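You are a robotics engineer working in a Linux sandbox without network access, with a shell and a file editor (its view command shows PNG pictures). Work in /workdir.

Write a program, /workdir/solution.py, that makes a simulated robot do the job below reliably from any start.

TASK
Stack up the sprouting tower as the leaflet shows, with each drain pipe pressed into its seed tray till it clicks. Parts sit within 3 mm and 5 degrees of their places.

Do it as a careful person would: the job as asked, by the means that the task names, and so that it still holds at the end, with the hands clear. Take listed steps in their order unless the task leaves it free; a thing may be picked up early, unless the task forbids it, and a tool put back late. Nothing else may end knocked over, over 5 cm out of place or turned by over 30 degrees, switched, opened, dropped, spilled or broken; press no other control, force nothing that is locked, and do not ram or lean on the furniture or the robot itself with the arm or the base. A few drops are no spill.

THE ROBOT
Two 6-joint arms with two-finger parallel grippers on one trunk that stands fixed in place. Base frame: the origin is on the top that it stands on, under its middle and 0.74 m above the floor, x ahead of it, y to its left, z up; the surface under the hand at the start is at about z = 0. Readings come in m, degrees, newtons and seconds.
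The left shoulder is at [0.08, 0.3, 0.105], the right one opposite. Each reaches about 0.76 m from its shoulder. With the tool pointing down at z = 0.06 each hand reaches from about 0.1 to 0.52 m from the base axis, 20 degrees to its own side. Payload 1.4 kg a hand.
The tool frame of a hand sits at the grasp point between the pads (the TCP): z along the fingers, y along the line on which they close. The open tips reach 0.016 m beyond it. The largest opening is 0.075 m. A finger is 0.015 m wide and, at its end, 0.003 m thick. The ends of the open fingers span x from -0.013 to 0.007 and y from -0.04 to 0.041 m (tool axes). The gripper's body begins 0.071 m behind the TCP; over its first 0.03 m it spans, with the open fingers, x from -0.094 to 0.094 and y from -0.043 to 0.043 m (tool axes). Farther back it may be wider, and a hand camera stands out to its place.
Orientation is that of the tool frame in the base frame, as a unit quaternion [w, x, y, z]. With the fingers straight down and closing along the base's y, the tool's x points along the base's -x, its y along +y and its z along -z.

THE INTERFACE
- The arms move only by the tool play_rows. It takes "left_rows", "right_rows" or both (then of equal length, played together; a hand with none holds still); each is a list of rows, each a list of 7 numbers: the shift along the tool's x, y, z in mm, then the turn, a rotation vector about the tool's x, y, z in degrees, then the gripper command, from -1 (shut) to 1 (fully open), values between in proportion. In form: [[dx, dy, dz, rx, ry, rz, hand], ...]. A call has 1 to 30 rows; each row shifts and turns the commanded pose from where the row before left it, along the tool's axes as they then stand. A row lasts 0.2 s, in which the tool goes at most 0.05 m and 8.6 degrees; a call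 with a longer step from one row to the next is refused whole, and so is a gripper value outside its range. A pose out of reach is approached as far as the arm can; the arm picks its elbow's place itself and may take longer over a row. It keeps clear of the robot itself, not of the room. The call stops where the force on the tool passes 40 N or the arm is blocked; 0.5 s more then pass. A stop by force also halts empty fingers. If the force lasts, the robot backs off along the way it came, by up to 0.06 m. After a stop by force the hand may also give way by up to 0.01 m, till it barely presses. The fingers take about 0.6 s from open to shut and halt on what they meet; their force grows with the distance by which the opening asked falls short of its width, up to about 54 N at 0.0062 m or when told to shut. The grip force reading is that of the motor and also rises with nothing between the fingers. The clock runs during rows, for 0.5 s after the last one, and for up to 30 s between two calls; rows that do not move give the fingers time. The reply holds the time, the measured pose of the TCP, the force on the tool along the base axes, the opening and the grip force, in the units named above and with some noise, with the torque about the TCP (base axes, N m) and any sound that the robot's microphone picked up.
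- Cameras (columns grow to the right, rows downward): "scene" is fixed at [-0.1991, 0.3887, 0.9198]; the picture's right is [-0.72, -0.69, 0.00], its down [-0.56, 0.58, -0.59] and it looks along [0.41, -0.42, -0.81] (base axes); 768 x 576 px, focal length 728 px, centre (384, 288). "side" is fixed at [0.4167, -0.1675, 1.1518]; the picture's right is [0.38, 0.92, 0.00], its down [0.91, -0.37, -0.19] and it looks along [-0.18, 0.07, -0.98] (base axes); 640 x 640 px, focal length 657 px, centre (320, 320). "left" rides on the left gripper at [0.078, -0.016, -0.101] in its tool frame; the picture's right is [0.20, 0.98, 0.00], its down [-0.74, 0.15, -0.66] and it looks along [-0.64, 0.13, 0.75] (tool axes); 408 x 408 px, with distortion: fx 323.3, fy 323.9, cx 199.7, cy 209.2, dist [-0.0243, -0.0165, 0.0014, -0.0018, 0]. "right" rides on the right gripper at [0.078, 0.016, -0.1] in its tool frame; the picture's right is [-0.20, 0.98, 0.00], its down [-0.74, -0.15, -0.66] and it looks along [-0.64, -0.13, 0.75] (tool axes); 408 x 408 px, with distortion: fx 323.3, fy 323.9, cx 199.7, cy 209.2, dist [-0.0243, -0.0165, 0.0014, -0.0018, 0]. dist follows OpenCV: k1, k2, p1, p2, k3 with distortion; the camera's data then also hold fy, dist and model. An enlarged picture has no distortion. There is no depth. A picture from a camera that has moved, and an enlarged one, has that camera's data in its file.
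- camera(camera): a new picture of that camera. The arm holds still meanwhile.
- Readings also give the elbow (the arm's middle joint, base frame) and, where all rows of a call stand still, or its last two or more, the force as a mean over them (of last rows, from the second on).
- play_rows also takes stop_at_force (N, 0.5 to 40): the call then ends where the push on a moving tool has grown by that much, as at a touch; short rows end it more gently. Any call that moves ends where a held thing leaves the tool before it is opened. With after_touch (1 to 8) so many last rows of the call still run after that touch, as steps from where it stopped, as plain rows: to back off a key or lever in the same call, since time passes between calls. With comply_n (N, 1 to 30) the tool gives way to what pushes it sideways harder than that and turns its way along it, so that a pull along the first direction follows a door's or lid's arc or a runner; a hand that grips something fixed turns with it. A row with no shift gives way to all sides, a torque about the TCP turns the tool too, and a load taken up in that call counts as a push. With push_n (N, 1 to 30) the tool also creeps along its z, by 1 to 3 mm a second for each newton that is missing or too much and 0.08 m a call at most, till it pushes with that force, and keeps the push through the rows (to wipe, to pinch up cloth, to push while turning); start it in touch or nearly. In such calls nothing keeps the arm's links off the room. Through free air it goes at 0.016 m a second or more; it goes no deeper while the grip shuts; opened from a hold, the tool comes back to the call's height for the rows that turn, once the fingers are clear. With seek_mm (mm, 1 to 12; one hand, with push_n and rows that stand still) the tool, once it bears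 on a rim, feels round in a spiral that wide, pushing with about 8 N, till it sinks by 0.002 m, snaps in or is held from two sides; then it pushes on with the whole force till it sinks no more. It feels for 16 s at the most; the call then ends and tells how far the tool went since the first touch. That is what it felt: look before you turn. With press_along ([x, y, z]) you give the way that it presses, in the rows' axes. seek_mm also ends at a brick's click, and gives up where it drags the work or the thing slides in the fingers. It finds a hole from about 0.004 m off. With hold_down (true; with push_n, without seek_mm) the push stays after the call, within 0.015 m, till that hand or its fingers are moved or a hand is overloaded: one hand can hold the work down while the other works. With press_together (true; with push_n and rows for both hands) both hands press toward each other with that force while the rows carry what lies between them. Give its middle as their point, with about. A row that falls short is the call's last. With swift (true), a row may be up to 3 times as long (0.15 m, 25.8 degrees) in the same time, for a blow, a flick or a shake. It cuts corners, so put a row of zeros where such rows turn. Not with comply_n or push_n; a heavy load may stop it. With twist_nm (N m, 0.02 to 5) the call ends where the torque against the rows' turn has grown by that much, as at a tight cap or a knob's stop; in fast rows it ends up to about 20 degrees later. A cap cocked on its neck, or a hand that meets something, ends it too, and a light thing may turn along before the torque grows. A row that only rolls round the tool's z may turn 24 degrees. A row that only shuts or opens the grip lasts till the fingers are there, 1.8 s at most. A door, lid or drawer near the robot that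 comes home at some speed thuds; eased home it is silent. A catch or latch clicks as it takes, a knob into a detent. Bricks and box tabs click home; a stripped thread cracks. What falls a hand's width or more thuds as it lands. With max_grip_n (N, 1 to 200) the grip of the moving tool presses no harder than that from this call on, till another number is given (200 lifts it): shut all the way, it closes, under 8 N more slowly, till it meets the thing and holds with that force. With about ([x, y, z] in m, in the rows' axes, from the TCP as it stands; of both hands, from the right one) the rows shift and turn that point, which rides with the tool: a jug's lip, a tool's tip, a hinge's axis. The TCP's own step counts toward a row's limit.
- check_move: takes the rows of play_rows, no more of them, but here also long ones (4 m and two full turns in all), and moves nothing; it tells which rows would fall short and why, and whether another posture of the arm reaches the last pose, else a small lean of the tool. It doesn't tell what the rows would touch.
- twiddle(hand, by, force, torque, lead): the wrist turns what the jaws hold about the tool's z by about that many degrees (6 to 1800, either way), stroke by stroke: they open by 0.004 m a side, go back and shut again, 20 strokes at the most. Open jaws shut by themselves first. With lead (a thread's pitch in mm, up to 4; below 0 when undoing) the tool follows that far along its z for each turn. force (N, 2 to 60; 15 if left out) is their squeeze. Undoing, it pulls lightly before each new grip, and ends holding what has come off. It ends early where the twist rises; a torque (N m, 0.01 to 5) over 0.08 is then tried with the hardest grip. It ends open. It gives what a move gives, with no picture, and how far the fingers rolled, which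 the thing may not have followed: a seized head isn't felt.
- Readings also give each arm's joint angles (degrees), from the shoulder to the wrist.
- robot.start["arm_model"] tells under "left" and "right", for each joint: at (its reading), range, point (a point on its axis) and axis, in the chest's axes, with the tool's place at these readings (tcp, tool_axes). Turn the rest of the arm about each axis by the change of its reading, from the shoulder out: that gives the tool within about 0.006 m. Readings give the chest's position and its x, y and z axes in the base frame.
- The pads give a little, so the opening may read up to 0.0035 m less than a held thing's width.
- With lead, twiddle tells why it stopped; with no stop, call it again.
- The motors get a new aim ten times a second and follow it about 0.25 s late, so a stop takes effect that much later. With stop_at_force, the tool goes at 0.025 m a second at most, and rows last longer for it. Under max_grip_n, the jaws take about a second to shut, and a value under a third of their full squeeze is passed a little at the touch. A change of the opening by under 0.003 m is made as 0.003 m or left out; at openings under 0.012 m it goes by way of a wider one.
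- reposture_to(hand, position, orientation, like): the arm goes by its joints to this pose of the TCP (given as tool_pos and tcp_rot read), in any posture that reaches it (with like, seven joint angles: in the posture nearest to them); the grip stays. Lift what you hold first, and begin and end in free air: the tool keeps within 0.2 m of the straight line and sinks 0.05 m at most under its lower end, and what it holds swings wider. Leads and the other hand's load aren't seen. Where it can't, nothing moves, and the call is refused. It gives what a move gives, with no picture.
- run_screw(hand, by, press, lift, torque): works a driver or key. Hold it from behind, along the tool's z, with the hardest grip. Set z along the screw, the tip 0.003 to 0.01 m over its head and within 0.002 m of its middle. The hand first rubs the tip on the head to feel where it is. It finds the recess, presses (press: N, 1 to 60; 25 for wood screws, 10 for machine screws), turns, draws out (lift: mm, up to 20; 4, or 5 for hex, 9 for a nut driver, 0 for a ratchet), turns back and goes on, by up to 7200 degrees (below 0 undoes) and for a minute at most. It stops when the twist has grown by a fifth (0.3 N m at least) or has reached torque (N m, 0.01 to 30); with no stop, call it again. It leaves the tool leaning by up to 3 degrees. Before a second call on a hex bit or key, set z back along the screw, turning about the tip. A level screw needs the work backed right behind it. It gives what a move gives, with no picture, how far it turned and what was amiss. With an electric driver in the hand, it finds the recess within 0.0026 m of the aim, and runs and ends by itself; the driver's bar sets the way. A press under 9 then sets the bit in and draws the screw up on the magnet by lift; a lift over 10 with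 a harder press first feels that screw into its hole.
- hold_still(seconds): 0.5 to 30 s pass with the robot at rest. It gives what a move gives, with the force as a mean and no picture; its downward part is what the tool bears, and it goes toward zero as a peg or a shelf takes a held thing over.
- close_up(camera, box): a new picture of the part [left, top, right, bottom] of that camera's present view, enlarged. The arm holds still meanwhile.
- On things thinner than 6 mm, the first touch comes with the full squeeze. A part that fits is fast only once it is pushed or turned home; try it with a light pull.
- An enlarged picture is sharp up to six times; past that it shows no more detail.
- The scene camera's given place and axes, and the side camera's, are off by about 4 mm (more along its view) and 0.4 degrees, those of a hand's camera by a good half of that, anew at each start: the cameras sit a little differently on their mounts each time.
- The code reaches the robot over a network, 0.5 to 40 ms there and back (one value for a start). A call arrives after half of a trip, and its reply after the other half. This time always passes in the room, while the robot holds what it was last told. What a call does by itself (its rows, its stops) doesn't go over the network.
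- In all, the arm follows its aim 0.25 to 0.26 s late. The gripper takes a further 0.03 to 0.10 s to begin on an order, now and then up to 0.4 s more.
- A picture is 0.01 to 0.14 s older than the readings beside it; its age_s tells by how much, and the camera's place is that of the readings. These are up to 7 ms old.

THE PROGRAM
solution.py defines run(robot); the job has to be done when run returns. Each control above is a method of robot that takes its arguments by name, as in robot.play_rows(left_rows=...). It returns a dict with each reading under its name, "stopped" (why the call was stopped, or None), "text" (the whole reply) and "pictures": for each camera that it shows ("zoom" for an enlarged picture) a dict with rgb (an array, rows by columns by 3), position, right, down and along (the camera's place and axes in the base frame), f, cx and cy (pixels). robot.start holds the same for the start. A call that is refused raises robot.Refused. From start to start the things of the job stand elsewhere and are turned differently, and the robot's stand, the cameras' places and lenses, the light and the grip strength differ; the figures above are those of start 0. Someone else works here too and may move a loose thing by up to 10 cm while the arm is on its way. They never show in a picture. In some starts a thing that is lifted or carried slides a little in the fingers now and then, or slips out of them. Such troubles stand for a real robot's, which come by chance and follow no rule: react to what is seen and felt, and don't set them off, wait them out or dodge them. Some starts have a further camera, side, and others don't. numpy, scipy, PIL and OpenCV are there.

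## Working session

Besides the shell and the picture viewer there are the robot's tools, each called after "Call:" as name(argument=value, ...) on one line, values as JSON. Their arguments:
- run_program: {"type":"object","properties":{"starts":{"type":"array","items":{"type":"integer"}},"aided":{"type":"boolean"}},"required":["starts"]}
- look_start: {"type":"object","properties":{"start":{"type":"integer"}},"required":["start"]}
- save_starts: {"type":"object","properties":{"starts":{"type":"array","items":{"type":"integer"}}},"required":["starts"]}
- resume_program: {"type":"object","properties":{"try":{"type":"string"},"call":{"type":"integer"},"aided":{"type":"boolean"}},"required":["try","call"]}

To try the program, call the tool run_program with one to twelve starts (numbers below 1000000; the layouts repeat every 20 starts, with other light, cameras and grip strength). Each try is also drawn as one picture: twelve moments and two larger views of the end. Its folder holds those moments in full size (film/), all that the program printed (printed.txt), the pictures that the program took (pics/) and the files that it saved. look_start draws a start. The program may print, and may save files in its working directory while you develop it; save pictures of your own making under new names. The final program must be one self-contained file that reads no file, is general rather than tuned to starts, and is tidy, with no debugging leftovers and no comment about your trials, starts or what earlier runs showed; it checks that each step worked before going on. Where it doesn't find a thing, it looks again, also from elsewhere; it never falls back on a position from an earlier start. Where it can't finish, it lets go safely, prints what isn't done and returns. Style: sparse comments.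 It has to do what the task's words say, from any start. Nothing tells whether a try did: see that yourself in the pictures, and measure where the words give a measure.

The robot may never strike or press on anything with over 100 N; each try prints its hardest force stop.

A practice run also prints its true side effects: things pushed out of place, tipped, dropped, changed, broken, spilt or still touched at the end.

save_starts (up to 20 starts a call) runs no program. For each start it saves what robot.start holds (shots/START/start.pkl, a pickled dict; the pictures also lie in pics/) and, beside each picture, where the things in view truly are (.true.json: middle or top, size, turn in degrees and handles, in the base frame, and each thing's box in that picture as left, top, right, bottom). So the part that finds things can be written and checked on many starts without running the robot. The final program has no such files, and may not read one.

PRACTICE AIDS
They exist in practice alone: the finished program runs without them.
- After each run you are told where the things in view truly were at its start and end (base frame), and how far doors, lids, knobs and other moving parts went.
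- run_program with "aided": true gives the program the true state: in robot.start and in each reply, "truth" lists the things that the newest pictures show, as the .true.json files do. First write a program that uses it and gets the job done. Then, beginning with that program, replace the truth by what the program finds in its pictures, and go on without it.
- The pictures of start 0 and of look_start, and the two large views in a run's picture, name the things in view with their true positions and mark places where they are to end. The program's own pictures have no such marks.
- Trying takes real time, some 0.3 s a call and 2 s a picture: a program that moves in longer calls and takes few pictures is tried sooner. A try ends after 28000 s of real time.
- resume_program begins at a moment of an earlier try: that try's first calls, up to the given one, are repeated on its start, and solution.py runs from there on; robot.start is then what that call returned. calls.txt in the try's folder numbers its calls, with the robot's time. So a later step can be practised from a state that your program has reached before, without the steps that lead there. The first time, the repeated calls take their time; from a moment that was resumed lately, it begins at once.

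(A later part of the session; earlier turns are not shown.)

```bash
cd /workdir && cat build.sh && wc -l src/*.py && cat src/h_job.py
```

```text
cd /workdir; if [ "$1" = final ]; then cat src/*.py | grep -v '^ *print(f\?"   ' > solution.py; else cat src/*.py dev/hook.py > solution.py; fi; python3 -m py_compile solution.py
   140 src/a_base.py
   214 src/b_shapes.py
   280 src/c_fit.py
   251 src/d_arm.py
   205 src/e_find.py
   222 src/f_plan.py
   180 src/g_room.py
   861 src/h_job.py
  2353 total


# ---------------------------------------------------------------- the job

STEPS = [TRAY, PIPE, MESH, BELL] * 3 + [LID]
FOOT, FLOOR, BOSS, PLUG = 0.008, 0.012, 0.0165, 0.007
WATCHING_ROOM = 0.31
OVER_THE_FINGERS = np.array([-0.48, 0, 0.88])  # where a hand's camera sees best
RIM_GLARE = 0.0007
DETOUR = 20.0  # the cost of putting a part down on its way
LEFT_HANDICAP = {TRAY: DETOUR, LID: DETOUR}  # at the tower the left arm is stretched far, and the right one watches badly
STIFFNESS = np.array([80.0, 80.0, 80.0, 10.0, 10.0, 10.0])


def seat_of(shape, base):
    """The height of a part's seat over the origin of the basin or tray that takes it, how far above the seat it
    first meets an edge, and how far above the seat the fingers let it go."""
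    if shape in (TRAY, LID):
        return base.shape.high - FOOT, FOOT, 0.0015
    return {PIPE: (BOSS - PLUG, PLUG, 0.0015), MESH: (FLOOR, TRAY.high - FLOOR, 0.003), BELL: (FLOOR, 0.021, 0.0095)}[shape]


def seated(shape, base):
    return body_at(shape, base.at(seat_of(shape, base)[0]), base.axis)


def offset_in(base, body):
    """A body's distance from another's axis, its height along it, and the angle between their axes."""
    p = apply(inv(base.T), body.origin)
    return math.hypot(p[0], p[1]), p[2], angle(base.axis, body.axis)


def glare(base, eye):
    """How much farther off a tray in the tower is than its glossy rim makes it look."""
    ray = base.middle - eye
    return unit(ray - base.axis * (ray @ base.axis)) * RIM_GLARE * (base.shape is TRAY)


def squared(held, hold):
    """A part's pose in the tool's frame, once the flat of the fingers has set it straight."""
    middle = [held.middle[0], hold.body.middle[1], held.middle[2]]
    axis = held.axis * ([0, 1, 0] if abs(hold.body.axis[1]) > 0.9 else [1, 0, 1])
    return body_at(held.shape, middle, axis, held.shape.middle[2])


def rest_posture(side, outward, radius, height, lean):
    yaw = outward if side == "left" else -outward
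    return inverse(side, pose(tool_axes(yaw, lean), arm_base(side) + heading(yaw) * radius + UP * height))[0]


class Job:
    def __init__(self, robot):
        self.room, self.link = Room(), Link(robot)
        self.left, self.right = self.arms = [Arm(self.link, "left"), Arm(self.link, "right")]
        self.cameras = [Camera(self.link, name) for name in ("scene", "side") if name in robot.start["pictures"]]
        self.rests = {arm: [rest_posture(arm.side, 35, 0.17, 0.19, 12)] for arm in self.arms}
        self.tried, self.unaccounted, self.rng = [], False, np.random.default_rng(0)

    def other(self, arm):
        return self.left if arm is self.right else self.right

    @staticmethod
    def solids(arm, margin=0.0):
        return arm_solids(arm.side, arm.q, arm.opening, margin) + ([arm.held.moved(arm.T)] if arm.held else [])

    def surroundings(self, arm, leave_out=()):
        """The things that an arm must keep clear of, and the faces that they stand on."""
        room, shift = self.room, translation(arm.offset)
        things = [s.moved(shift) for s in room.fixtures + room.sockets + room.loose + room.tower if s not in leave_out]
        return things, [s.moved(shift) for s in room.supports]

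    def obstacles(self, arm):
        """All that is in an arm's way. Loose things may have been moved, so it keeps above their height everywhere."""
        things, supports = self.surroundings(arm)
        return Obstacles(things + supports + self.solids(self.other(arm), 0.005) + [CLUTTER])

    def try_travel(self, arm, goal):
        corners = find_path(arm.side, arm.q, goal, arm.opening, arm.held, self.obstacles(arm), self.rng)
        if corners is not None:
            arm.sweep(corners)
        return corners is not None

    def travel(self, arm, goal):
        if not self.try_travel(arm, goal):
            raise Setback(f"no free path for the {arm.side} arm")

    def visit(self, arm, goal):
        """Take an empty hand to a posture that it can do without, if there is ample room."""
        return self.obstacles(arm).clearance(arm_points(arm.side, goal, OPEN), 0.03) >= 0.03 and self.try_travel(arm, goal)

    def hover(self, arm, T, way, least, most):
        """Travel to a pose from which the tool can go straight in to T; an empty hand keeps that place well in view."""
        obstacles, things, options = self.obstacles(arm), Obstacles(self.surroundings(arm)[0]), []
        backward = -T[:3, 2] / max(-T[:3, 2] @ way, 0.7) - way
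        for lift, share in itertools.product(np.linspace(least, most, 5), (0,) if arm.held else (0, 0.5, 1)):
            above = within_reach(arm.side, shifted(T, (way + backward * share) * lift))
            if above is not None:
                q = inverse(arm.side, above)[0]
                room = obstacles.clearance(arm_points(arm.side, q, arm.opening, arm.held), 1.5 * TRAVEL_ROOM)
                cost = 0.15 * lift - room - min(room, 0.015)
                if not arm.held:
                    cost += 0.3 * max(np.linalg.norm(apply(inv(above), T[:3, 3])[:2] - [0.005, 0]) - 0.015, 0)
                    cost += 0.03 * things.hide(apply(above, arm.mount[:3, 3]), apply(T, [0, 0, 0.012]))
                options.append((cost, q))
        if not options:
            raise Setback("the way in is out of reach")
        self.travel(arm, min(options, key=lambda o: o[0])[1])

    def withdraw(self, arm, shift):
        arm.exit = None
        path = [within_reach(arm.side, T, 1.0) for T in line(arm.T, shifted(arm.T, shift), 0.008)]
        path = [inverse(arm.side, T)[0] for T in path if T is not None]
        if path:
            arm.follow(path)

    def try_park(self, arm):
        return any(np.abs(arm.q - q).max() < 5 or self.try_travel(arm, q) for q in self.rests[arm])

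    def park(self, arm):
        if not (self.try_park(arm) or self.try_park(self.other(arm)) and self.try_park(arm)):
            raise Setback(f"the {arm.side} arm can't get out of the way")

    # ---- looking

    def calibrate(self, arm):
        """Find where the hand's camera truly sits, from where it sees the fingertips."""
        rays = {}
        for outward in (12, 55, 75, 0, -68, -80, 35, 100):
            if not self.visit(arm, rest_posture(arm.side, outward, 0.19, 0.17, 5)):
                continue
            for s in {1, -1} - set(rays):
                tip = np.array([0.007, s * (arm.opening / 2 + 0.0016), 0.0155])
                view = arm.look(apply(arm.T, [tip]))
                uv = fingertip(view)
                if uv is not None:
                    ray = unit(view.ray(uv)) @ arm.T[:3, :3]
                    rays[s] = (np.eye(3) - np.outer(ray, ray), tip)
            if len(rays) == 2:
                eye = np.linalg.solve(sum(P for P, _ in rays.values()), sum(P @ tip for P, tip in rays.values()))
                if max(np.linalg.norm(P @ (eye - tip)) for P, tip in rays.values()) < 0.0004:
                    arm.mount, arm.blind = pose(arm.mount[:3, :3], eye), 0.0004
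                    return
                rays = {}

    def arms_in(self, camera):
        shift = translation(camera.offset - (self.left.offset + self.right.offset) / 2)
        return [s.moved(shift) for arm in self.arms for s in self.solids(arm)]

    def glance(self):
        """Bring the map up to date with the fixed cameras."""
        wanted = [BASIN] if any(arm.held for arm in self.arms) else COUNT
        for camera in self.cameras:
            view = self.room.view(camera, self.arms_in(camera))
            if camera is not self.cameras[0]:
                self.room.register(camera, view)
            self.room.forget_moved(camera, view)
            self.room.search(camera, view, wanted)

    def survey(self, wanted, enough, rounds=3):
        """Look for the wanted kinds of part from one place after another, till there is enough."""
        self.glance()
        if enough():
            return
        for arm in self.arms:
            self.park(arm)
        self.glance()
        looks = [(self.left, -35), (self.right, -40), (self.right, 15), (self.left, -65), (self.left, -8), (self.right, 50),
                 (self.right, -12), (self.right, -70)]
        for radius, lean in ((0.17, 3), (0.33, 10), (0.1, -10))[:rounds]:
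            for arm, outward in looks:
                if not enough() and not arm.held:
                    self.park(self.other(arm))
                    arm.set_opening(OPEN)
                    if self.visit(arm, rest_posture(arm.side, outward, radius, 0.17 if lean > 0 else 0.13, lean)):
                        view = self.room.view(arm, self.solids(self.other(arm)))
                        self.room.register(arm, view)
                        self.room.search(arm, view, wanted, 0.022)

    def vantage(self, point):
        """Take a hand to where its camera looks down on a point with nothing in the way; gives that arm."""
        options = []
        for arm in self.arms:
            self.park(arm)
            target, things = point + arm.offset, Obstacles(self.surroundings(arm)[0])
            for yaw, radius, height, lean in self.rng.uniform([-25, 0.1, 0.09, -15], [25, 0.45, 0.3, 35], (3000, 4)):
                yaw += bearing(target - arm_base(arm.side))
                T = pose(tool_axes(yaw, lean), arm_base(arm.side) + heading(yaw) * radius + UP * height)
                (q, margin), eye = inverse(arm.side, T), apply(T, arm.mount[:3, 3])
                aside = angle(target - eye, T[:3, :3] @ OVER_THE_FINGERS)
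                if margin > 4 and aside < 9:
                    cost = (aside / 7) ** 2 + (angle(eye - target, UP) / 20) ** 2 + (np.linalg.norm(eye - target) / 0.07 - 3.7) ** 2
                    options.append((cost + 8 * things.hide(eye, target) + self.rng.uniform(0, 1.5), arm, q))
        for _, arm, q in sorted(options, key=lambda o: o[0])[:30]:
            arm.set_opening(OPEN)
            if self.visit(arm, q):
                return arm
        raise Setback("no place from which to look")

    def examine(self, part):
        """Make a part out afresh, from near by."""
        arm = self.vantage(part.middle)
        view = self.room.view(arm, self.solids(self.other(arm)))
        self.room.register(arm, view, part.middle)
        self.room.loose.remove(part)
        self.room.search(arm, view, [part.shape], 0.022)

    def search_tower(self, due):
        """Look for missing parts in the tower and on it; True if the part that is due has fallen into its seat."""
        room, known = self.room, list(self.room.tower)
        self.glance()
        room.tower = room.tower or known  # a fallen tray may hide the basin
        if not room.missing():
            return False
        arm = self.vantage(self.base().at(0.7 * self.base().shape.high))
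        base = self.base().moved(translation(arm.offset if arm.tower_offset is None else arm.tower_offset))
        view = arm.look(hull(base, 0.035))
        outline = room.outline(base)
        base = base.moved(slide(view, outline))
        seen = refind(base, view, self.tower_at, outline[0].shape)
        base = seen if seen.score > 0.45 else base
        may_sit = due in (MESH, BELL) or due is PIPE and self.link.clicked
        if may_sit and due in room.missing() and colour_share(view, seated(due, base)) > 0.3:
            with contextlib.suppress(Setback):
                self.inspect(arm, due, base, [])
                return True
        for shape in room.missing():
            level = base.at(FLOOR + 0.01) if shape.small else seated(shape, base).middle
            hiders = [] if shape in (TRAY, LID) else [base] + room.contents(base)
            alike = [b for b in room.contents(base) if b.shape.colour == shape.colour]
            for spot in colour_spots(view, shape, open_mask(view, view.hiders + hiders[:1], level[2]), alike, level[2]):
                if np.linalg.norm(spot - level) < TRAY.radius:
                    close = arm.look(hull(body_at(shape, spot, UP, shape.middle[2]), 0.014))
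                    found = identify(close, shape, spot, hiders, 0.008)
                    if found.score > 0.55 and found.seen > 60 and colour_share(close, found) > (0.8 if shape in (TRAY, LID) else 0.3):
                        room.loose.append(found.moved(carrying(base, self.base())))
                        break
        return False

    def prepare(self):
        scene = self.cameras[0]
        self.room.find_furniture(scene.look(None, self.arms_in(scene)), scene.offset)
        area = np.array([(x, y, 0.02) for x in np.linspace(0.18, 0.52, 8) for y in np.linspace(-0.55, 0.33, 20)])
        for arm in self.arms:
            arm.sync()
            self.calibrate(arm)
            things, options = Obstacles(self.surroundings(arm)[0]), []
            for outward, (radius, lean, cost) in itertools.product((70, 90), ((0.22, 20, 0), (0.17, 12, 3), (0.38, 25, 6))):
                q = rest_posture(arm.side, outward, radius, 0.19, lean)
                hidden = np.min([s.first_hit(scene.T[:3, 3], area) for s in arm_solids(arm.side, q, OPEN)], 0) < 1
                options.append((cost + outward / 20 + hidden.sum() - 3000 * things.clearance(arm_points(arm.side, q, OPEN), 0.05), q))
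            self.rests[arm][:-1] = [q for _, q in sorted(options, key=lambda o: o[0])[:2]]
            self.park(arm)
        for camera in self.cameras:
            self.room.find_furniture(camera.look(None, self.arms_in(camera)), camera.offset)
        self.survey(COUNT, lambda: all(shape.small for shape in self.room.missing()), 1)
        return True

    # ---- choosing

    def base(self):
        return self.room.base()

    def tower_at(self, base):
        """The top of the tower but for its topmost basin or tray, given where that one is seen."""
        return self.room.contents(base) + self.room.tiers(base)[1:2]

    def placing(self, arm, held, opening, least=3.0):
        """The cost and the tool pose of putting a held part on its seat."""
        base = self.base().moved(translation(arm.offset))
        height, entry, release = seat_of(held.shape, base)
        if held.shape in (TRAY, LID) and np.linalg.norm((base.origin - arm_base(self.other(arm).side))[:2]) < WATCHING_ROOM:
            return np.inf, None
        things, supports = self.surroundings(arm, [b for b in self.room.tower if b.shape not in (BASIN, TRAY)])
        seat = body_at(held.shape, base.at(height + release - 0.001), base.axis)
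        lifts = (entry - release + 0.006, entry + 0.025)
        cost, T = best_pose(arm.side, held, seat, base.axis, lifts, opening, Obstacles(things), Obstacles(supports), least=least)
        if T is not None and held.shape is PIPE:
< truncated lines 289-593 >
...om which to watch the tower")

    def watch(self, spotter, arm, seen, base):
        """A picture from the side of the part over the tower, which shows how the two arms' readings differ."""
        hiders = [s.moved(carrying(arm.held.moved(arm.T), seen)) for s in arm_solids(arm.side, arm.q, arm.opening, 0.002)]
        view = spotter.look(np.vstack([hull(base, 0.004), hull(seen, 0.008)]), hiders)
        seen = ranged(fit(seen, [view], 0.003, 2, [base]), view, (0, -0.013, 0.013), 0.001, 1, [base])
        if seen.score < 0.45:
            raise Setback(f"the {seen.shape.name} can't be seen over the tower")
        self.between_arms = carrying(arm.held.moved(arm.T), seen)
        return seen, view

    def find_tower(self, spotter, arm, base):
        """See the tower from the side: gives its top tier, and that tier moved a little toward the basin's axis."""
        room = self.room
        seen = self.check_load(arm).moved(carrying(self.base().moved(translation(arm.offset)), base))
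        view = spotter.look(np.vstack([hull(base, 0.04), hull(seen, 0.04)]))
        turn = slide(view, room.outline(base) + [seen])
        outline = room.outline(base.moved(turn))
        seen = refind(seen.moved(turn), view, outline[:1])
        base = refind(base.moved(turn), view, lambda b: [seen] + self.tower_at(b), outline[0].shape)
        seen, view = self.watch(spotter, arm, seen, base)
        views, ray = [view], base.middle - view.eye
        if base.shape is TRAY:
            views.append(spotter.look(np.vstack([hull(b, 0.004) for b in room.tiers(base)[1:]]), view.hiders))
        tiers, support = max((fit_stack(room.tiers(base.moved(translation(ray * s))), views, lambda b: [seen] + room.contents(b))
                              for s in (0, -0.02, 0.02)), key=lambda r: r[1])
        if support < 30:
            raise Setback("the tower is not where it was")
        base = tiers[0]
        inward = 0.7 * (tiers[-1].middle - base.at((tiers[-1].middle - base.origin) @ base.axis) - glare(base, view.eye))
        print("   stack", round(support), np.round(inward / 0.7 * 1e3, 1))
        return base, base.moved(translation(glare(base, view.eye) + unit(inward) * min(np.linalg.norm(inward), 0.0008)))

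    def sight_seat(self, arm, base, first):
        """See the held part and the tray that takes it; gives that tray and the body to centre on."""
        shape, body = arm.held.shape, arm.held.moved(arm.T)
        views = [arm.look()]
        if first:
            outline = self.room.outline(base)
            base = base.moved(slide(views[0], outline, [body]))
            base = refind(base, views[0], lambda b: [body] + self.tower_at(b), outline[0].shape)
        if shape.small:
            views.append(arm.look(np.vstack([hull(body, 0.006), hull(body_at(HUB, base.at(FLOOR), base.axis), 0.004)])))
        body = self.check_load(arm, views[-1], [base] + self.tower_at(base))
        for used, shift, tilt in ((views[:1], 0.002, 1.5), (views, 0.0012, 1)):
            base = track(base, used, shift, tilt, lambda b: [body] + self.tower_at(b))
        if base.score < 0.45 or base.support < 10:
            raise Setback("the tower is not where it was")
        if shape is BELL:
            hub = body_at(HUB, base.at(FLOOR), base.axis)
            hub = track(hub, views[1:], leeway(0.0004, base.T[:3, :2] * 0.0012), 0.3, [base, body] + self.tower_at(base)[:1])
            if hub.score > 0.45:
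                return base, body_at(TRAY, hub.at(HUB.high), base.axis, FLOOR + HUB.high)
        return base, base if shape.small else base.moved(translation(glare(base, views[0].eye)))

    def place(self, arm, T):
        shape, hold, spotter = arm.held.shape, arm.hold, self.other(arm)
        stacked, self.unaccounted = shape in (TRAY, LID), True
        base = target = self.base().moved(translation(arm.offset))
        height, entry, release = seat_of(shape, base)
        level = release + 0.4 * max(entry - 0.01, 0)
        top = entry + 0.003 + 3.7 * shape.radius * (entry + 0.005 - level)
        clear, size = base.shape.high - height - release, 0.0006 if shape.small else 0.0007
        self.park(spotter)
        self.hover(arm, T, base.axis, clear + 0.025, clear + 0.05)
        if stacked:
            self.post(spotter, arm, T)
            offset = spotter.offset if spotter.tower_offset is None else spotter.tower_offset
            watched, mark = self.find_tower(spotter, arm, self.base().moved(translation(offset)))
            base = target = mark.moved(inv(self.between_arms))
        else:
            base, target = self.sight_seat(arm, base, True)
        if np.linalg.norm(base.origin - self.base().origin - arm.offset) > (0.04 if arm.tower_offset is None else 0.022):
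            raise Setback("the tower is not where it was")
        arm.tower_offset = base.origin - self.base().origin
        arm.offset = arm.tower_offset.copy()
        arm.exit = base.axis * (clear + 0.035 + 0.015 * stacked)
        tolerance = leeway(size, base.axis * 0.0012)

        def look(sunk=False):
            nonlocal base, target
            if stacked and sunk:
                self.check_load(arm)
            elif stacked:
                seen, view = self.watch(spotter, arm, self.check_load(arm).moved(self.between_arms), watched)
                if track(watched, [view], 0.001, 0.3, [seen] + self.tower_at(watched)).score < 0.25:
                    raise Setback("the tower is not where it was")
                base = target = mark.moved(inv(self.between_arms))
            else:
                base, target = self.sight_seat(arm, base, False)
            aside, above, _ = offset_in(target, arm.held.moved(arm.T))
            print(f"   look {aside * 1e3:.1f} {(above - height) * 1e3:.1f} {_:.1f}")
            return aside, above - height

        def over_seat(gap):
            upright = carrying(arm.held.moved(T), body_at(shape, target.at(height + level), target.axis)) @ T
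            return swung(arm.side, upright, arm.held.origin, target.axis * (gap - level))

        def centre():
            arm.glide(over_seat(top), 0.004)
            for n in range(6):
                aside, above = look()
                askew = np.linalg.norm(arm.error(over_seat(top), arm.held.origin)[3:])
                if n == 5 or aside < 1.4 * size and abs(above - top) < 0.002 and askew < 1.7:
                    return aside < 0.002
                arm.settle(over_seat(top), arm.held.origin, tolerance, 1.0)

        def lower(gap):
            for n in range(3):
                if not arm.creep(target.at(height + gap), -target.axis, arm.held.origin, tolerance, 1.0):
                    return False
                aside, above = look(gap < entry)
                if above > gap + 0.003 or n == 2 or aside < (0.0013 if shape is BELL else 1.4 * size):
                    return above <= gap + 0.003 and aside < 0.003

        arm.glide(within_reach(arm.side, over_seat(top + 0.009), 1.0), 0.008)
        look()
        self.link.clicked, stages = False, np.linspace(top, release, 2 + int((top - release) / 0.015))[1:]
        for _ in range(3):
            centred, home = centre(), base
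            if centred and all(lower(gap) for gap in stages):
                break
        else:
            raise Setback(f"the {shape.name} did not go down to its seat")
        if shape is PIPE and not self.press(arm, -base.axis) and look()[1] > 0.0007:
            raise Setback("the pipe did not click home")
        middle = home if shape is PIPE else base
        aside, above, _ = offset_in(middle, arm.held.moved(arm.T))
        if shape.small and aside > (0.0012 if shape is BELL else size):
            arm.creep(middle.at(above), -base.axis, arm.held.origin, tolerance, 1.0)
        arm.hold = arm.held = None
        arm.set_opening(hold.opening)
        self.withdraw(arm, arm.exit)
        if stacked:
            self.inspect(spotter, shape, watched, self.solids(arm, 0.008))
        else:
            self.inspect(arm, shape, base, [])

    def inspect(self, eye, shape, base, hiders):
        """Enter the part that was let go into the tower if it sits as it should, else among the loose ones."""
        height = seat_of(shape, base)[0]
        views = [eye.look(np.vstack([hull(base, 0.006), hull(seated(shape, base), 0.006)]), hiders)]
        for shift, tilt in [(leeway(0.0002, views[0].T[:3, :2] * 0.001), 0.15)] if hiders else [(0.004, 2), (0.001, 1)]:
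            base = track(base, views, shift, tilt, lambda b: [seated(shape, b)] + self.tower_at(b))
        if shape.small:
            views.append(eye.look(hull(seated(shape, base), 0.01)))
        others = [base] + self.tower_at(base)
        seen = track(seated(shape, base), views, 0.001, 2, others)
        if seen.score < 0.55:
            seen = likeliest([seen, track(track(seen, views, 0.004, 6, others), views, 0.001, 2, others)])
        aside, above, lean = offset_in(base, seen)
        print(f"   inspect {shape.name} {seen.score:.2f} {aside * 1e3:.1f} {(above - height) * 1e3:.1f} {lean:.1f}")
        if seen.score > 0.45 and aside < 0.004 and abs(above - height) < 0.0025 and lean < (4 if shape.small else 2.8):
            self.room.tower.append(seated(shape, self.base()))
            self.unaccounted = False
            return
        if seen.score > 0.45:
            self.room.loose.append(seen.moved(carrying(base, self.base())))
        raise Setback(f"the {shape.name} does not sit right")

    def press(self, arm, way):
        """Push straight along the way, harder and harder, by aiming each soft joint past where it stands."""
        start, point = arm.q, apply(arm.T, arm.held.origin)
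        for force in range(4, 37, 4):
            if not self.link.clicked:
                torque = jacobian(arm.side, arm.q, point)[:3].T @ way * force * 180 / math.pi
                lead = np.degrees(torque / STIFFNESS) + arm.slip().mean(0) + STICTION * [0, 1, 0, 0, 0, 0]
                arm.play([forward(arm.side, start + lead)[0]] * 3)
                print("   press", force, np.round((apply(arm.T, arm.held.origin) - point) * 1e3, 1), self.link.clicked)
        arm.relax()
        return self.link.clicked

    def resting_place(self, arm):
        """A free spot from which the held part will be easy to take, in whichever way it can rest there."""
        shape, rng, options = arm.held.shape, self.rng, []
        things, supports = map(Obstacles, self.surroundings(arm))
        costs = self.ways(shape) if self.room.tower else {}
        taller = [seated(TRAY, self.base())] if costs and shape.small else []
        axes, gap = resting_axes(shape)[2:] + [UP] * 12 + [-UP] * 4 * shape.small, 0.003
        for _ in range(3000):
            gap += 1e-5 * (not options)  # the fingers may reach lower than the part
            point, axis = rng.uniform([0.14, -0.55, 0.0], [0.46, 0.33, 0.0]), rng.choice(axes)
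            foot = np.array([[*(point + heading(a) * (shape.radius + 0.012) + arm.offset + UP * 0.009), 0] for a in range(0, 360, 30)])
            heights = [supports.clearance(foot[k:k + 1], 1) for k in range(len(foot))]
            room = things.clearance(np.vstack([foot, foot.mean(0)]), 0.04)
            if np.ptp(heights) > 0.001 or room < (0.025 if shape.small else 0.008):
                continue
            body = self.room.grounded(body_at(shape, point + UP * (0.005 + shape.middle[2]), axis, shape.middle[2]), point + UP)
            above = body.moved(translation(arm.offset + UP * gap))
            cost, T = best_pose(arm.side, arm.held, above, UP, (0.016, 0.05), arm.hold.opening, things, supports)
            if T is not None:
                onward = self.easiest(body, costs, DETOUR, taller)[0]
                cost += 8 * ((abs(axis[2]) > 0.9) == (shape is PIPE)) + 20 * np.linalg.norm(point - [0.28, -0.05, 0.0]) - 50 * room
                options.append((cost + 2 * onward, onward < DETOUR, T, body))
                if sum(o[1] for o in options) > 11 or len(options) > 80:
                    break
        if not options:
            raise Setback(f"no place to put the {shape.name} down")
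        return min(options, key=lambda o: o[0])[2:]

    def set_down(self, arm):
        T, body = self.resting_place(arm)
        opening = arm.hold.opening
        self.park(self.other(arm))
        self.hover(arm, T, UP, 0.04, 0.085)
        arm.exit = UP * 0.07
        arm.glide(shifted(T, UP * 0.008), 0.008)
        arm.glide(shifted(T, -UP * 0.008), 0.003, False)
        arm.hold = arm.held = None
        arm.set_opening(opening)
        self.room.loose.append(body)
        self.withdraw(arm, arm.exit)

    # ---- the steps

    def laden(self):
        return next((arm for arm in self.arms if arm.held), None)

    def back_off(self):
        for arm in self.arms:
            if arm.held is not None and arm.opening < (0.001 if arm.held.shape is TRAY else 0.004):
                arm.hold, arm.held, self.unaccounted = None, None, True
            if arm.exit is not None:
                self.withdraw(arm, arm.exit)

    def persist(self, step, attempts):
        """Try a step till it says that it is done."""
        for _ in range(attempts):
            try:
                self.back_off()
                if step():
                    return True
            except Exception as trouble:
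                print(f"{type(trouble).__name__}: {trouble}")
        return False

    def advance(self, shape):
        """One go at adding a part of this kind to the tower."""
        arm = self.laden()
        if arm or not self.room.tower:
            self.survey([BASIN], lambda: self.room.tower)
        if not arm:
            if self.unaccounted and self.search_tower(shape):
                return True
            self.survey([shape], lambda: self.room.parts(shape))
            arm = self.fetch(*(self.in_the_way(shape) or self.choose(shape)))
        arm.goes += 1
        wanted = arm.held.shape is shape and arm.goes <= 3
        if wanted and arm.hold.use == "pass":
            arm = self.hand_over(arm)
        relay = shape in LEFT_HANDICAP and arm is self.left and arm.goes == 1 and len(self.tried) < 4
        if wanted and arm.hold.use == "place" and not relay:
            arm.offset = arm.offset if arm.tower_offset is None else arm.tower_offset.copy()
            T = self.placing(arm, arm.held, arm.hold.opening, 1.2)[1]
            if T is not None:
                self.place(arm, T)
                return True
        self.set_down(arm)

    def add(self, shape):
        self.tried = []
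        return self.persist(lambda: self.advance(shape), 16)

    def leave(self):
        if self.laden():
            self.set_down(self.laden())
        for arm in self.arms:
            self.park(arm)
        return True


def run(robot):
    job = Job(robot)
    job.persist(job.prepare, 3)
    for n, shape in enumerate(STEPS):
        if not job.add(shape):
            print("Not done: " + ", ".join(s.name for s in STEPS[n:]))
            break
    job.persist(job.leave, 4)
```

```bash
cd /workdir && sed -n 285,598p src/h_job.py
```

```text
        things, supports = self.surroundings(arm, [part])
        things += [b.moved(translation(arm.offset)) for b in extra]
        lifts = (0.012 if part.middle[2] > 0.05 else min(0.02, 1.3 * part.extent), 0.035, 0.05)
        return best_pose(arm.side, hold.body, body, way_out(body), lifts, hold.opening, Obstacles(things), Obstacles(supports),
                         least=least, eye=arm.mount[:3, 3] if part.shape.small else None)

    def ways(self, shape):
        """For each arm and hold, what it costs to get a part that is taken so on to its seat."""
        direct = {(arm, hold): self.placing(arm, hold.body, hold.opening)[0] + LEFT_HANDICAP.get(shape, 3) * (arm is self.left)
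                  for arm in self.arms for hold in HOLDS[shape] if hold.use == "place"}
        costs = {}
        for arm in self.arms:
            passed_on = 3 + min(cost + h.cost for (a, h), cost in direct.items() if a is not arm)
            for hold in HOLDS[shape]:
                onward = passed_on if hold.use == "pass" else direct.get((arm, hold), DETOUR)
                costs[arm, hold] = hold.cost + min(onward, DETOUR)
        return costs

    def easiest(self, part, costs, limit=np.inf, extra=()):
        """The cost, arm and hold of the best way to take a part; no arm if there is none under the limit."""
        best = (limit, None, None)
        for (arm, hold), cost in sorted(costs.items(), key=lambda c: c[1]):
            cost += sum(1 + 1 * (a is arm) + 2 * (a is arm and h is hold) for p, a, h in self.tried if Room.overlap(p, part))
            if cost < best[0]:
                best = min(best, (cost + self.picking(arm, part, hold, extra)[0], arm, hold), key=lambda b: b[0])
        return best

    def astray(self):
        return [b for b in self.room.loose if offset_in(self.base(), b)[0] < BASIN.radius]

    def hemmed_in(self, part):
        """Would a small part be hard to get at once the tower has grown?"""
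        near = part.shape.small and offset_in(self.base(), part)[0] < 0.2 and sum(Room.overlap(t[0], part) for t in self.tried) < 3
        return near and self.easiest(part, self.ways(part.shape), DETOUR, [seated(TRAY, self.base())])[1] is None

    def in_the_way(self, shape):
        """A part that must be moved away before this step, and the arm and hold for that."""
        astray = self.astray()
        for part in self.room.loose:
            if part.shape is not shape and (part in astray if astray else shape is TRAY and self.hemmed_in(part)):
                _, arm, hold = self.easiest(part, {(arm, hold): hold.cost for arm in self.arms for hold in HOLDS[part.shape]})
                if arm is not None:
                    return part, arm, hold

    def choose(self, shape):
        """The part, arm and hold for this step. Parts that would be harder to get later go first."""
        costs, options = self.ways(shape), []
        parts = [b for b in self.astray() if b.shape is shape] or self.room.parts(shape)
        for part in parts:
            cost, arm, hold = self.easiest(part, costs)
            if shape is TRAY:
                cost -= 15 * np.linalg.norm(part.origin - arm_base("right"))
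            else:
                cost += 40 * min(offset_in(self.base(), part)[0], 0.2)
            options.append((cost, part, arm, hold))
        cost, *choice = min(options, key=lambda o: o[0], default=(np.inf,))
        if cost == np.inf:
            for part in parts:
                self.examine(part)
            raise Setback(f"no way to get at a {shape.name}")
        return choice

    # ---- taking

    def sight(self, arm, expected, others, hiders=()):
        """A first look at a part that should be near where it is expected."""
        shape = expected.shape
        if not shape.small:
            view = arm.look(hull(expected, 0.025), hiders)
            seen = refind(expected, view, others)
            if seen.score < 0.55:
                view = arm.look(hull(expected, 0.05), hiders)
                seen = max(seen, refind(expected.moved(slide(view, [expected])), view, others), key=lambda b: b.score)
            return seen if seen.score > 0.45 and seen.support > 15 else None
        view = arm.look(hull(expected, 0.03), hiders)
        large = [b for b in others if not b.shape.small]
        spots = colour_spots(view, shape, open_mask(view, view.hiders + large, expected.middle[2]), [], expected.middle[2])
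        spots.sort(key=lambda p: np.linalg.norm(p - expected.middle))
        for spot, reach in [(p, 0.014) for p in spots[:1]] + [(expected.middle, 1)] + [(p, 0.03) for p in spots[:2]]:
            if np.linalg.norm(spot - expected.middle) < reach:
                close = arm.look(hull(body_at(shape, spot, UP, shape.middle[2]), 0.011), hiders)
                guesses = [fit(expected.moved(translation(spot - expected.middle)), [close], 0.005, 6, around) for around in (large, others)]
                guesses.append(identify(close, shape, spot, large, 0.006))
                seen = likeliest(max((track(b, [close], 0.001, 2, around) for b in guesses), key=lambda b: b.score) for around in (large, others))
                if seen.score > (0.53 if shape is BELL else 0.58) and seen.seen > 80:
                    return seen

    def close_in(self, arm, seen, T, hold, way, others, hiders=()):
        """Go in to the tool pose T at a part, correcting by sight on the way, and shut the fingers."""
        small = seen.shape.small
        size = {PIPE: 0.0007, BELL: 0.001}.get(seen.shape, 0.0015)
        outside, tip = 0.02 if small else 0.024, np.array([0, 0, 0.012])
        for lift in (outside + 0.012, outside, 0, 0, 0):
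            goal = shifted(T, way * lift)
            goal = within_reach(arm.side, goal, 1.0) if lift > outside else goal
            if goal is None:
                continue
            arm.exit = way * (0.07 - lift)
            tolerance = leeway(size, way * size * (2.5 if lift else 0.8), T[:3, 1] * (0.0007 if lift else 0.002))
            if np.linalg.norm(goal[:3, 3] - arm.T[:3, 3]) > 0.004:
                arm.glide(goal, 0.008 if lift else 0.004, lift > 0)
            if lift <= outside:
                arm.settle(goal, tip, tolerance, 1.8)
            now = track(seen, [arm.look(hull(seen, 0.006), hiders)], 0.003 if lift else 0.0015, 3 if lift else 2, others)
            if not lift and now.seen < 40:
                now = seen
            if now.score < 0.4 or np.linalg.norm(now.middle - seen.middle) > (0.012 if lift else 0.005 if small else 0.008):
                raise Setback(f"the {seen.shape.name} is not where it was")
            T, seen = carrying(seen, now) @ T, now
            miss = np.linalg.norm(gauge(tolerance) @ arm.error(T, tip)[:3])
            if not lift and miss < 1.6:
                break
        else:
            if miss > 3:
                raise Setback(f"the fingers did not get round the {seen.shape.name}")
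        before = arm.T
        arm.set_opening(0)
        least = 0.005 if hold.use == "shift" else max(hold.width - 0.0042, 0.001)
        if not least < arm.opening < hold.width + (0.003 if small else 0.004):
            arm.set_opening(hold.opening)
            raise Setback(f"the fingers missed the {seen.shape.name}")
        arm.hold, arm.held, arm.goes = hold, squared(seen.moved(inv(before)), hold), 0

    def check_load(self, arm, view=None, others=()):
        """See how the held part lies in the fingers now; it can only have slid or swung between them."""
        body, R = arm.held.moved(arm.T), arm.T[:3, :3]
        view = view or arm.look(hull(body, 0.012))

        def within(start, shift, tilt):
            return track(start, [view], R * [shift, 0.0006, shift], R * [1.0, tilt, 1.0], others)

        seen = within(body, 0.001, 2)
        if seen.score < 0.6:
            wider = max((within(within(body, s, t), 0.001, 2) for s, t in ((0.003, 7), (0.006, 16))), key=lambda b: b.score)
            seen = wider if wider.score > seen.score + 0.05 else seen
        if seen.score < 0.4:
            raise Setback(f"the {body.shape.name} can't be seen in the fingers")
        arm.held = seen.moved(inv(arm.T))
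        return seen

    def anchor(self, arm, seen):
        """Map the things close to a small part by the same camera, for the room between them counts."""
        room = self.room
        sockets = sorted((b for b in room.sockets if not Room.overlap(b, seen.moved(translation(-arm.offset)))),
                         key=lambda b: np.linalg.norm(b.middle + arm.offset - seen.middle))
        for thing in room.tower[:1] + sockets[:1] + room.loose:
            body = thing.moved(translation(arm.offset))
            if body.distance(seen.middle[None])[0] > 0.028:
                continue
            others = [b.moved(translation(arm.offset)) for b in room.tower + room.loose if b is not thing] + [seen]
            view, spread = arm.look(hull(body, 0.012)), (-0.007, 0, 0.007) if thing.shape is SOCKET else (0,)
            now = likeliest(track(body.moved(translation([x, y, 0])), [view], leeway(0.0008, np.eye(3)[:, :2] * 0.003), 1.5, others)
                            for x in spread for y in spread)
            now = track(now, [view], 0.001, 1, others)
            shift = (now.middle - body.middle) * [1, 1, 0]
            if now.score < (0.42 if thing.shape is SOCKET else 0.5) or now.support < 15:
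                continue
            if thing.shape is BASIN:
                arm.offset = arm.offset + shift
            elif thing.shape is SOCKET:
                room.sockets = [b.moved(translation(shift)) for b in room.sockets]
            else:
                room.loose[room.loose.index(thing)] = thing.moved(translation(shift))

    def fetch(self, part, arm, hold):
        shape, room = part.shape, self.room
        self.tried.append((part, arm, hold))
        self.park(self.other(arm))
        arm.set_opening(max(hold.opening, 0.04))
        self.hover(arm, self.picking(arm, part, hold)[1], way_out(part), 0.045, 0.09)
        room.register(arm, room.view(arm, []), part.middle)
        room.loose.remove(part)
        others = [b.moved(translation(arm.offset)) for b in room.loose + room.tower]
        seen = self.sight(arm, part.moved(translation(arm.offset)), others)
        if seen is None:
            raise Setback(f"the {shape.name} has gone from its place")
        arm.offset[2] = np.clip(seen.middle[2] - part.middle[2], -0.012, 0.012)
        found = seen.moved(translation(-arm.offset))
        twin = next((b for b in room.parts(shape) if Room.overlap(b, found, 0.005)), None)
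        if twin and np.linalg.norm(twin.middle - found.middle) < np.linalg.norm(part.middle - found.middle):
            room.loose[room.loose.index(twin)], part = part, twin
        if np.linalg.norm(found.middle - part.middle) < 0.015 and angle(found.axis, part.axis) < 20:
            arm.offset = seen.middle - part.middle
        if shape.small:
            self.anchor(arm, seen)
        found = seen.moved(translation(-arm.offset))
        room.loose.append(found)
        T = self.picking(arm, found, hold, least=1.5)[1]
        if T is None:
            raise Setback(f"the {shape.name} lies otherwise than thought")
        if np.linalg.norm(rotvec(T[:3, :3] @ arm.T[:3, :3].T)) > 25:
            self.hover(arm, T, way_out(found), 0.045, 0.09)
            seen = self.sight(arm, seen, others) or seen
            T = carrying(found.moved(translation(arm.offset)), seen) @ T
        arm.set_opening(hold.opening)
        others = [b.moved(translation(arm.offset)) for b in room.loose + room.tower if b is not found]
        self.close_in(arm, seen, T, hold, way_out(seen), others)
        room.loose.remove(found)
        self.withdraw(arm, way_out(seen) * 0.07)
        self.check_load(arm)
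        return arm

    def meeting(self, giver, taker):
        """Poses in mid air at which the taker can get the part from the giver."""
        shape, rng, options = giver.held.shape, self.rng, []
        holds = [(h.cost + self.placing(taker, h.body, h.opening)[0], h) for h in HOLDS[shape] if h.use == "place"]
        holds = [h for h in sorted(holds, key=lambda h: h[0])[:6] if h[0] < np.inf]
        around = [Obstacles(self.surroundings(arm)[0] + [CLUTTER]) for arm in (giver, taker)]
        toward, nothing = bearing(arm_base(taker.side) - arm_base(giver.side)), Obstacles([])
        for n in range(400):
            if len(options) > 12 or options and n > 120:
                break
            point = rng.uniform([0.2, -0.06, 0.11], [0.4, 0.14, 0.22])
            rise = math.radians(rng.uniform(0, 80))
            axis = heading(toward + rng.uniform(-70, 70)) * math.cos(rise) + UP * math.sin(rise)
            body = body_at(shape, point, axis)
            giving, G = best_pose(giver.side, giver.held, body, UP, (0.005,), OPEN / 2, around[0], nothing, 20)
            if G is None:
                continue
            q = inverse(giver.side, G)[0]
            if around[0].clearance(arm_points(giver.side, q, OPEN / 2), 0.02) < 0.02:
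                continue
            partner = Obstacles(arm_solids(giver.side, q, giver.opening, 0.001))
            for cost, hold in holds:
                taking, T = best_pose(taker.side, hold.body, body, axis, (0.05, 0.02), hold.opening, partner, nothing, 15)
                if T is not None and around[1].clearance(arm_points(taker.side, inverse(taker.side, T)[0], hold.opening), 0.02) >= 0.02:
                    upward = (T @ taker.mount)[2, 2]
                    options.append((cost + giving + taking + 2 * max(upward + 0.3, 0), q, hold, inv(G) @ T))
        return min(options, key=lambda o: o[0])[1:] if options else None

    def hand_over(self, giver):
        """Pass the part on if there is a way; gives the arm that has it then."""
        taker, planned = self.other(giver), giver.held
        meeting = self.meeting(giver, taker)
        if meeting is None:
            return giver
        q, hold, relative = meeting
        self.park(taker)
        self.travel(giver, q)
        giver.relax()
        body = self.check_load(giver)
        T = carrying(planned.moved(giver.T), body) @ giver.T @ relative
        taker.set_opening(0.045)
        self.hover(taker, T, body.axis, 0.055, 0.08)
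        for seen in scan(taker.look(hull(body, 0.03)), body, 0.04)[:3]:
            hiders = hand_solids(carrying(body, seen) @ giver.T, giver.opening, 0.001)
            view = taker.look(hull(seen, 0.008), hiders)
            seen = track(ranged(seen, view, (0, -0.06, 0.06, -0.12, 0.12), 0.002, 4), [view], 0.001, 2)
            if seen.score > 0.55:
                break
        else:
            raise Setback(f"the {body.shape.name} can't be seen in the other hand")
        taker.set_opening(hold.opening)
        self.close_in(taker, seen, carrying(body, seen) @ T, hold, seen.axis, [], hiders)
        giver.hold = giver.held = None
        giver.set_opening(body.shape.radius * 2 + 0.018)
        self.withdraw(taker, seen.axis * 0.06)
        self.check_load(taker)
        return taker

    # ---- putting

    def posts(self, spotter, busy):
        """Postures, the best first, from which the free arm's camera has a clear view of the top of the tower."""
        base, options = self.base().moved(translation(spotter.offset)), []
        target = base.at(base.shape.high + 0.01)
        rims = np.array([target + heading(a) * 0.06 + UP * z for a in range(0, 360, 20) for z in (0.05 - target[2], -0.012, 0.045)])
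        obstacles = Obstacles(self.obstacles(spotter).solids + busy)
        lens, sight = spotter.mount[:3, 3] - WRIST_IN_TOOL, spotter.mount[:3, :3] @ unit([0, 1.2 * target[2] - 0.31, 1.0])
        for azimuth, radius, z, roll in self.rng.uniform([-140, 0.12, 0.08, -80], [140, 0.7, 0.3, 80], (6000, 4)):
            eye = wrist = arm_base(spotter.side) + heading(azimuth) * radius ** 2 + UP * (target[2] + z)
            if not 0.2 < np.linalg.norm(target - wrist) < 0.44:
                continue
            for _ in range(3):
                rise = 90 - angle(eye - target, UP)
                R = rot(target - eye, roll) @ tool_axes(bearing(target - eye), 65 - rise)
                R = turn_onto(R @ sight, target - eye) @ R
                eye = wrist + R @ lens
            S, distance = pose(R, wrist - R @ WRIST_IN_TOOL), np.linalg.norm(target - eye)
            q, margin = inverse(spotter.side, S)
            if margin > 4 and abs(q[4]) < 75 and 12 < rise < 52 and distance > 0.19:
                balls = arm_points(spotter.side, q, OPEN)
                room = min(own_clearance(spotter.side, q, balls) + 0.01, obstacles.clearance(balls, 0.04))
                if room > 0.024:
                    view = View(spotter.camera.lens, S @ spotter.mount)
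                    hidden = np.min([s.first_hit(view.eye, rims) for s in busy + hand_solids(S, OPEN)], 0) < 1
                    hidden |= ~view.inside(view.project(rims), 8)
                    options.append((4 * hidden.mean() + 3 * distance + ((rise - 30) / 22) ** 2 + (q[4] / 150) ** 2 - 20 * room, q))
                    if len(options) > 50:
                        break
        return [q for _, q in sorted(options, key=lambda o: o[0])]

    def post(self, spotter, arm, T):
        spotter.set_opening(OPEN)
        for q in self.posts(spotter, self.solids(arm)[:-1] + arm_solids(arm.side, inverse(arm.side, T)[0], arm.opening))[:4]:
            if self.try_travel(spotter, q):
                return spotter.relax()
        raise Setback("no place from which to watch the tower")

    def watch(self, spotter, arm, seen, base):
        """A picture from the side of the part over the tower, which shows how the two arms' readings differ."""
        hiders = [s.moved(carrying(arm.held.moved(arm.T), seen)) for s in arm_solids(arm.side, arm.q, arm.opening, 0.002)]
        view = spotter.look(np.vstack([hull(base, 0.004), hull(seen, 0.008)]), hiders)
        seen = ranged(fit(seen, [view], 0.003, 2, [base]), view, (0, -0.013, 0.013), 0.001, 1, [base])
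        if seen.score < 0.45:
            raise Setback(f"the {seen.shape.name} can't be seen over the tower")
        self.between_arms = carrying(arm.held.moved(arm.T), seen)
        return seen, view

    def find_tower(self, spotter, arm, base):
        """See the tower from the side: gives its top tier, and that tier moved a little toward the basin's axis."""
        room = self.room
        seen = self.check_load(arm).moved(carrying(self.base().moved(translation(arm.offset)), base))
        view = spotter.look(np.vstack([hull(base, 0.04), hull(seen, 0.04)]))
```

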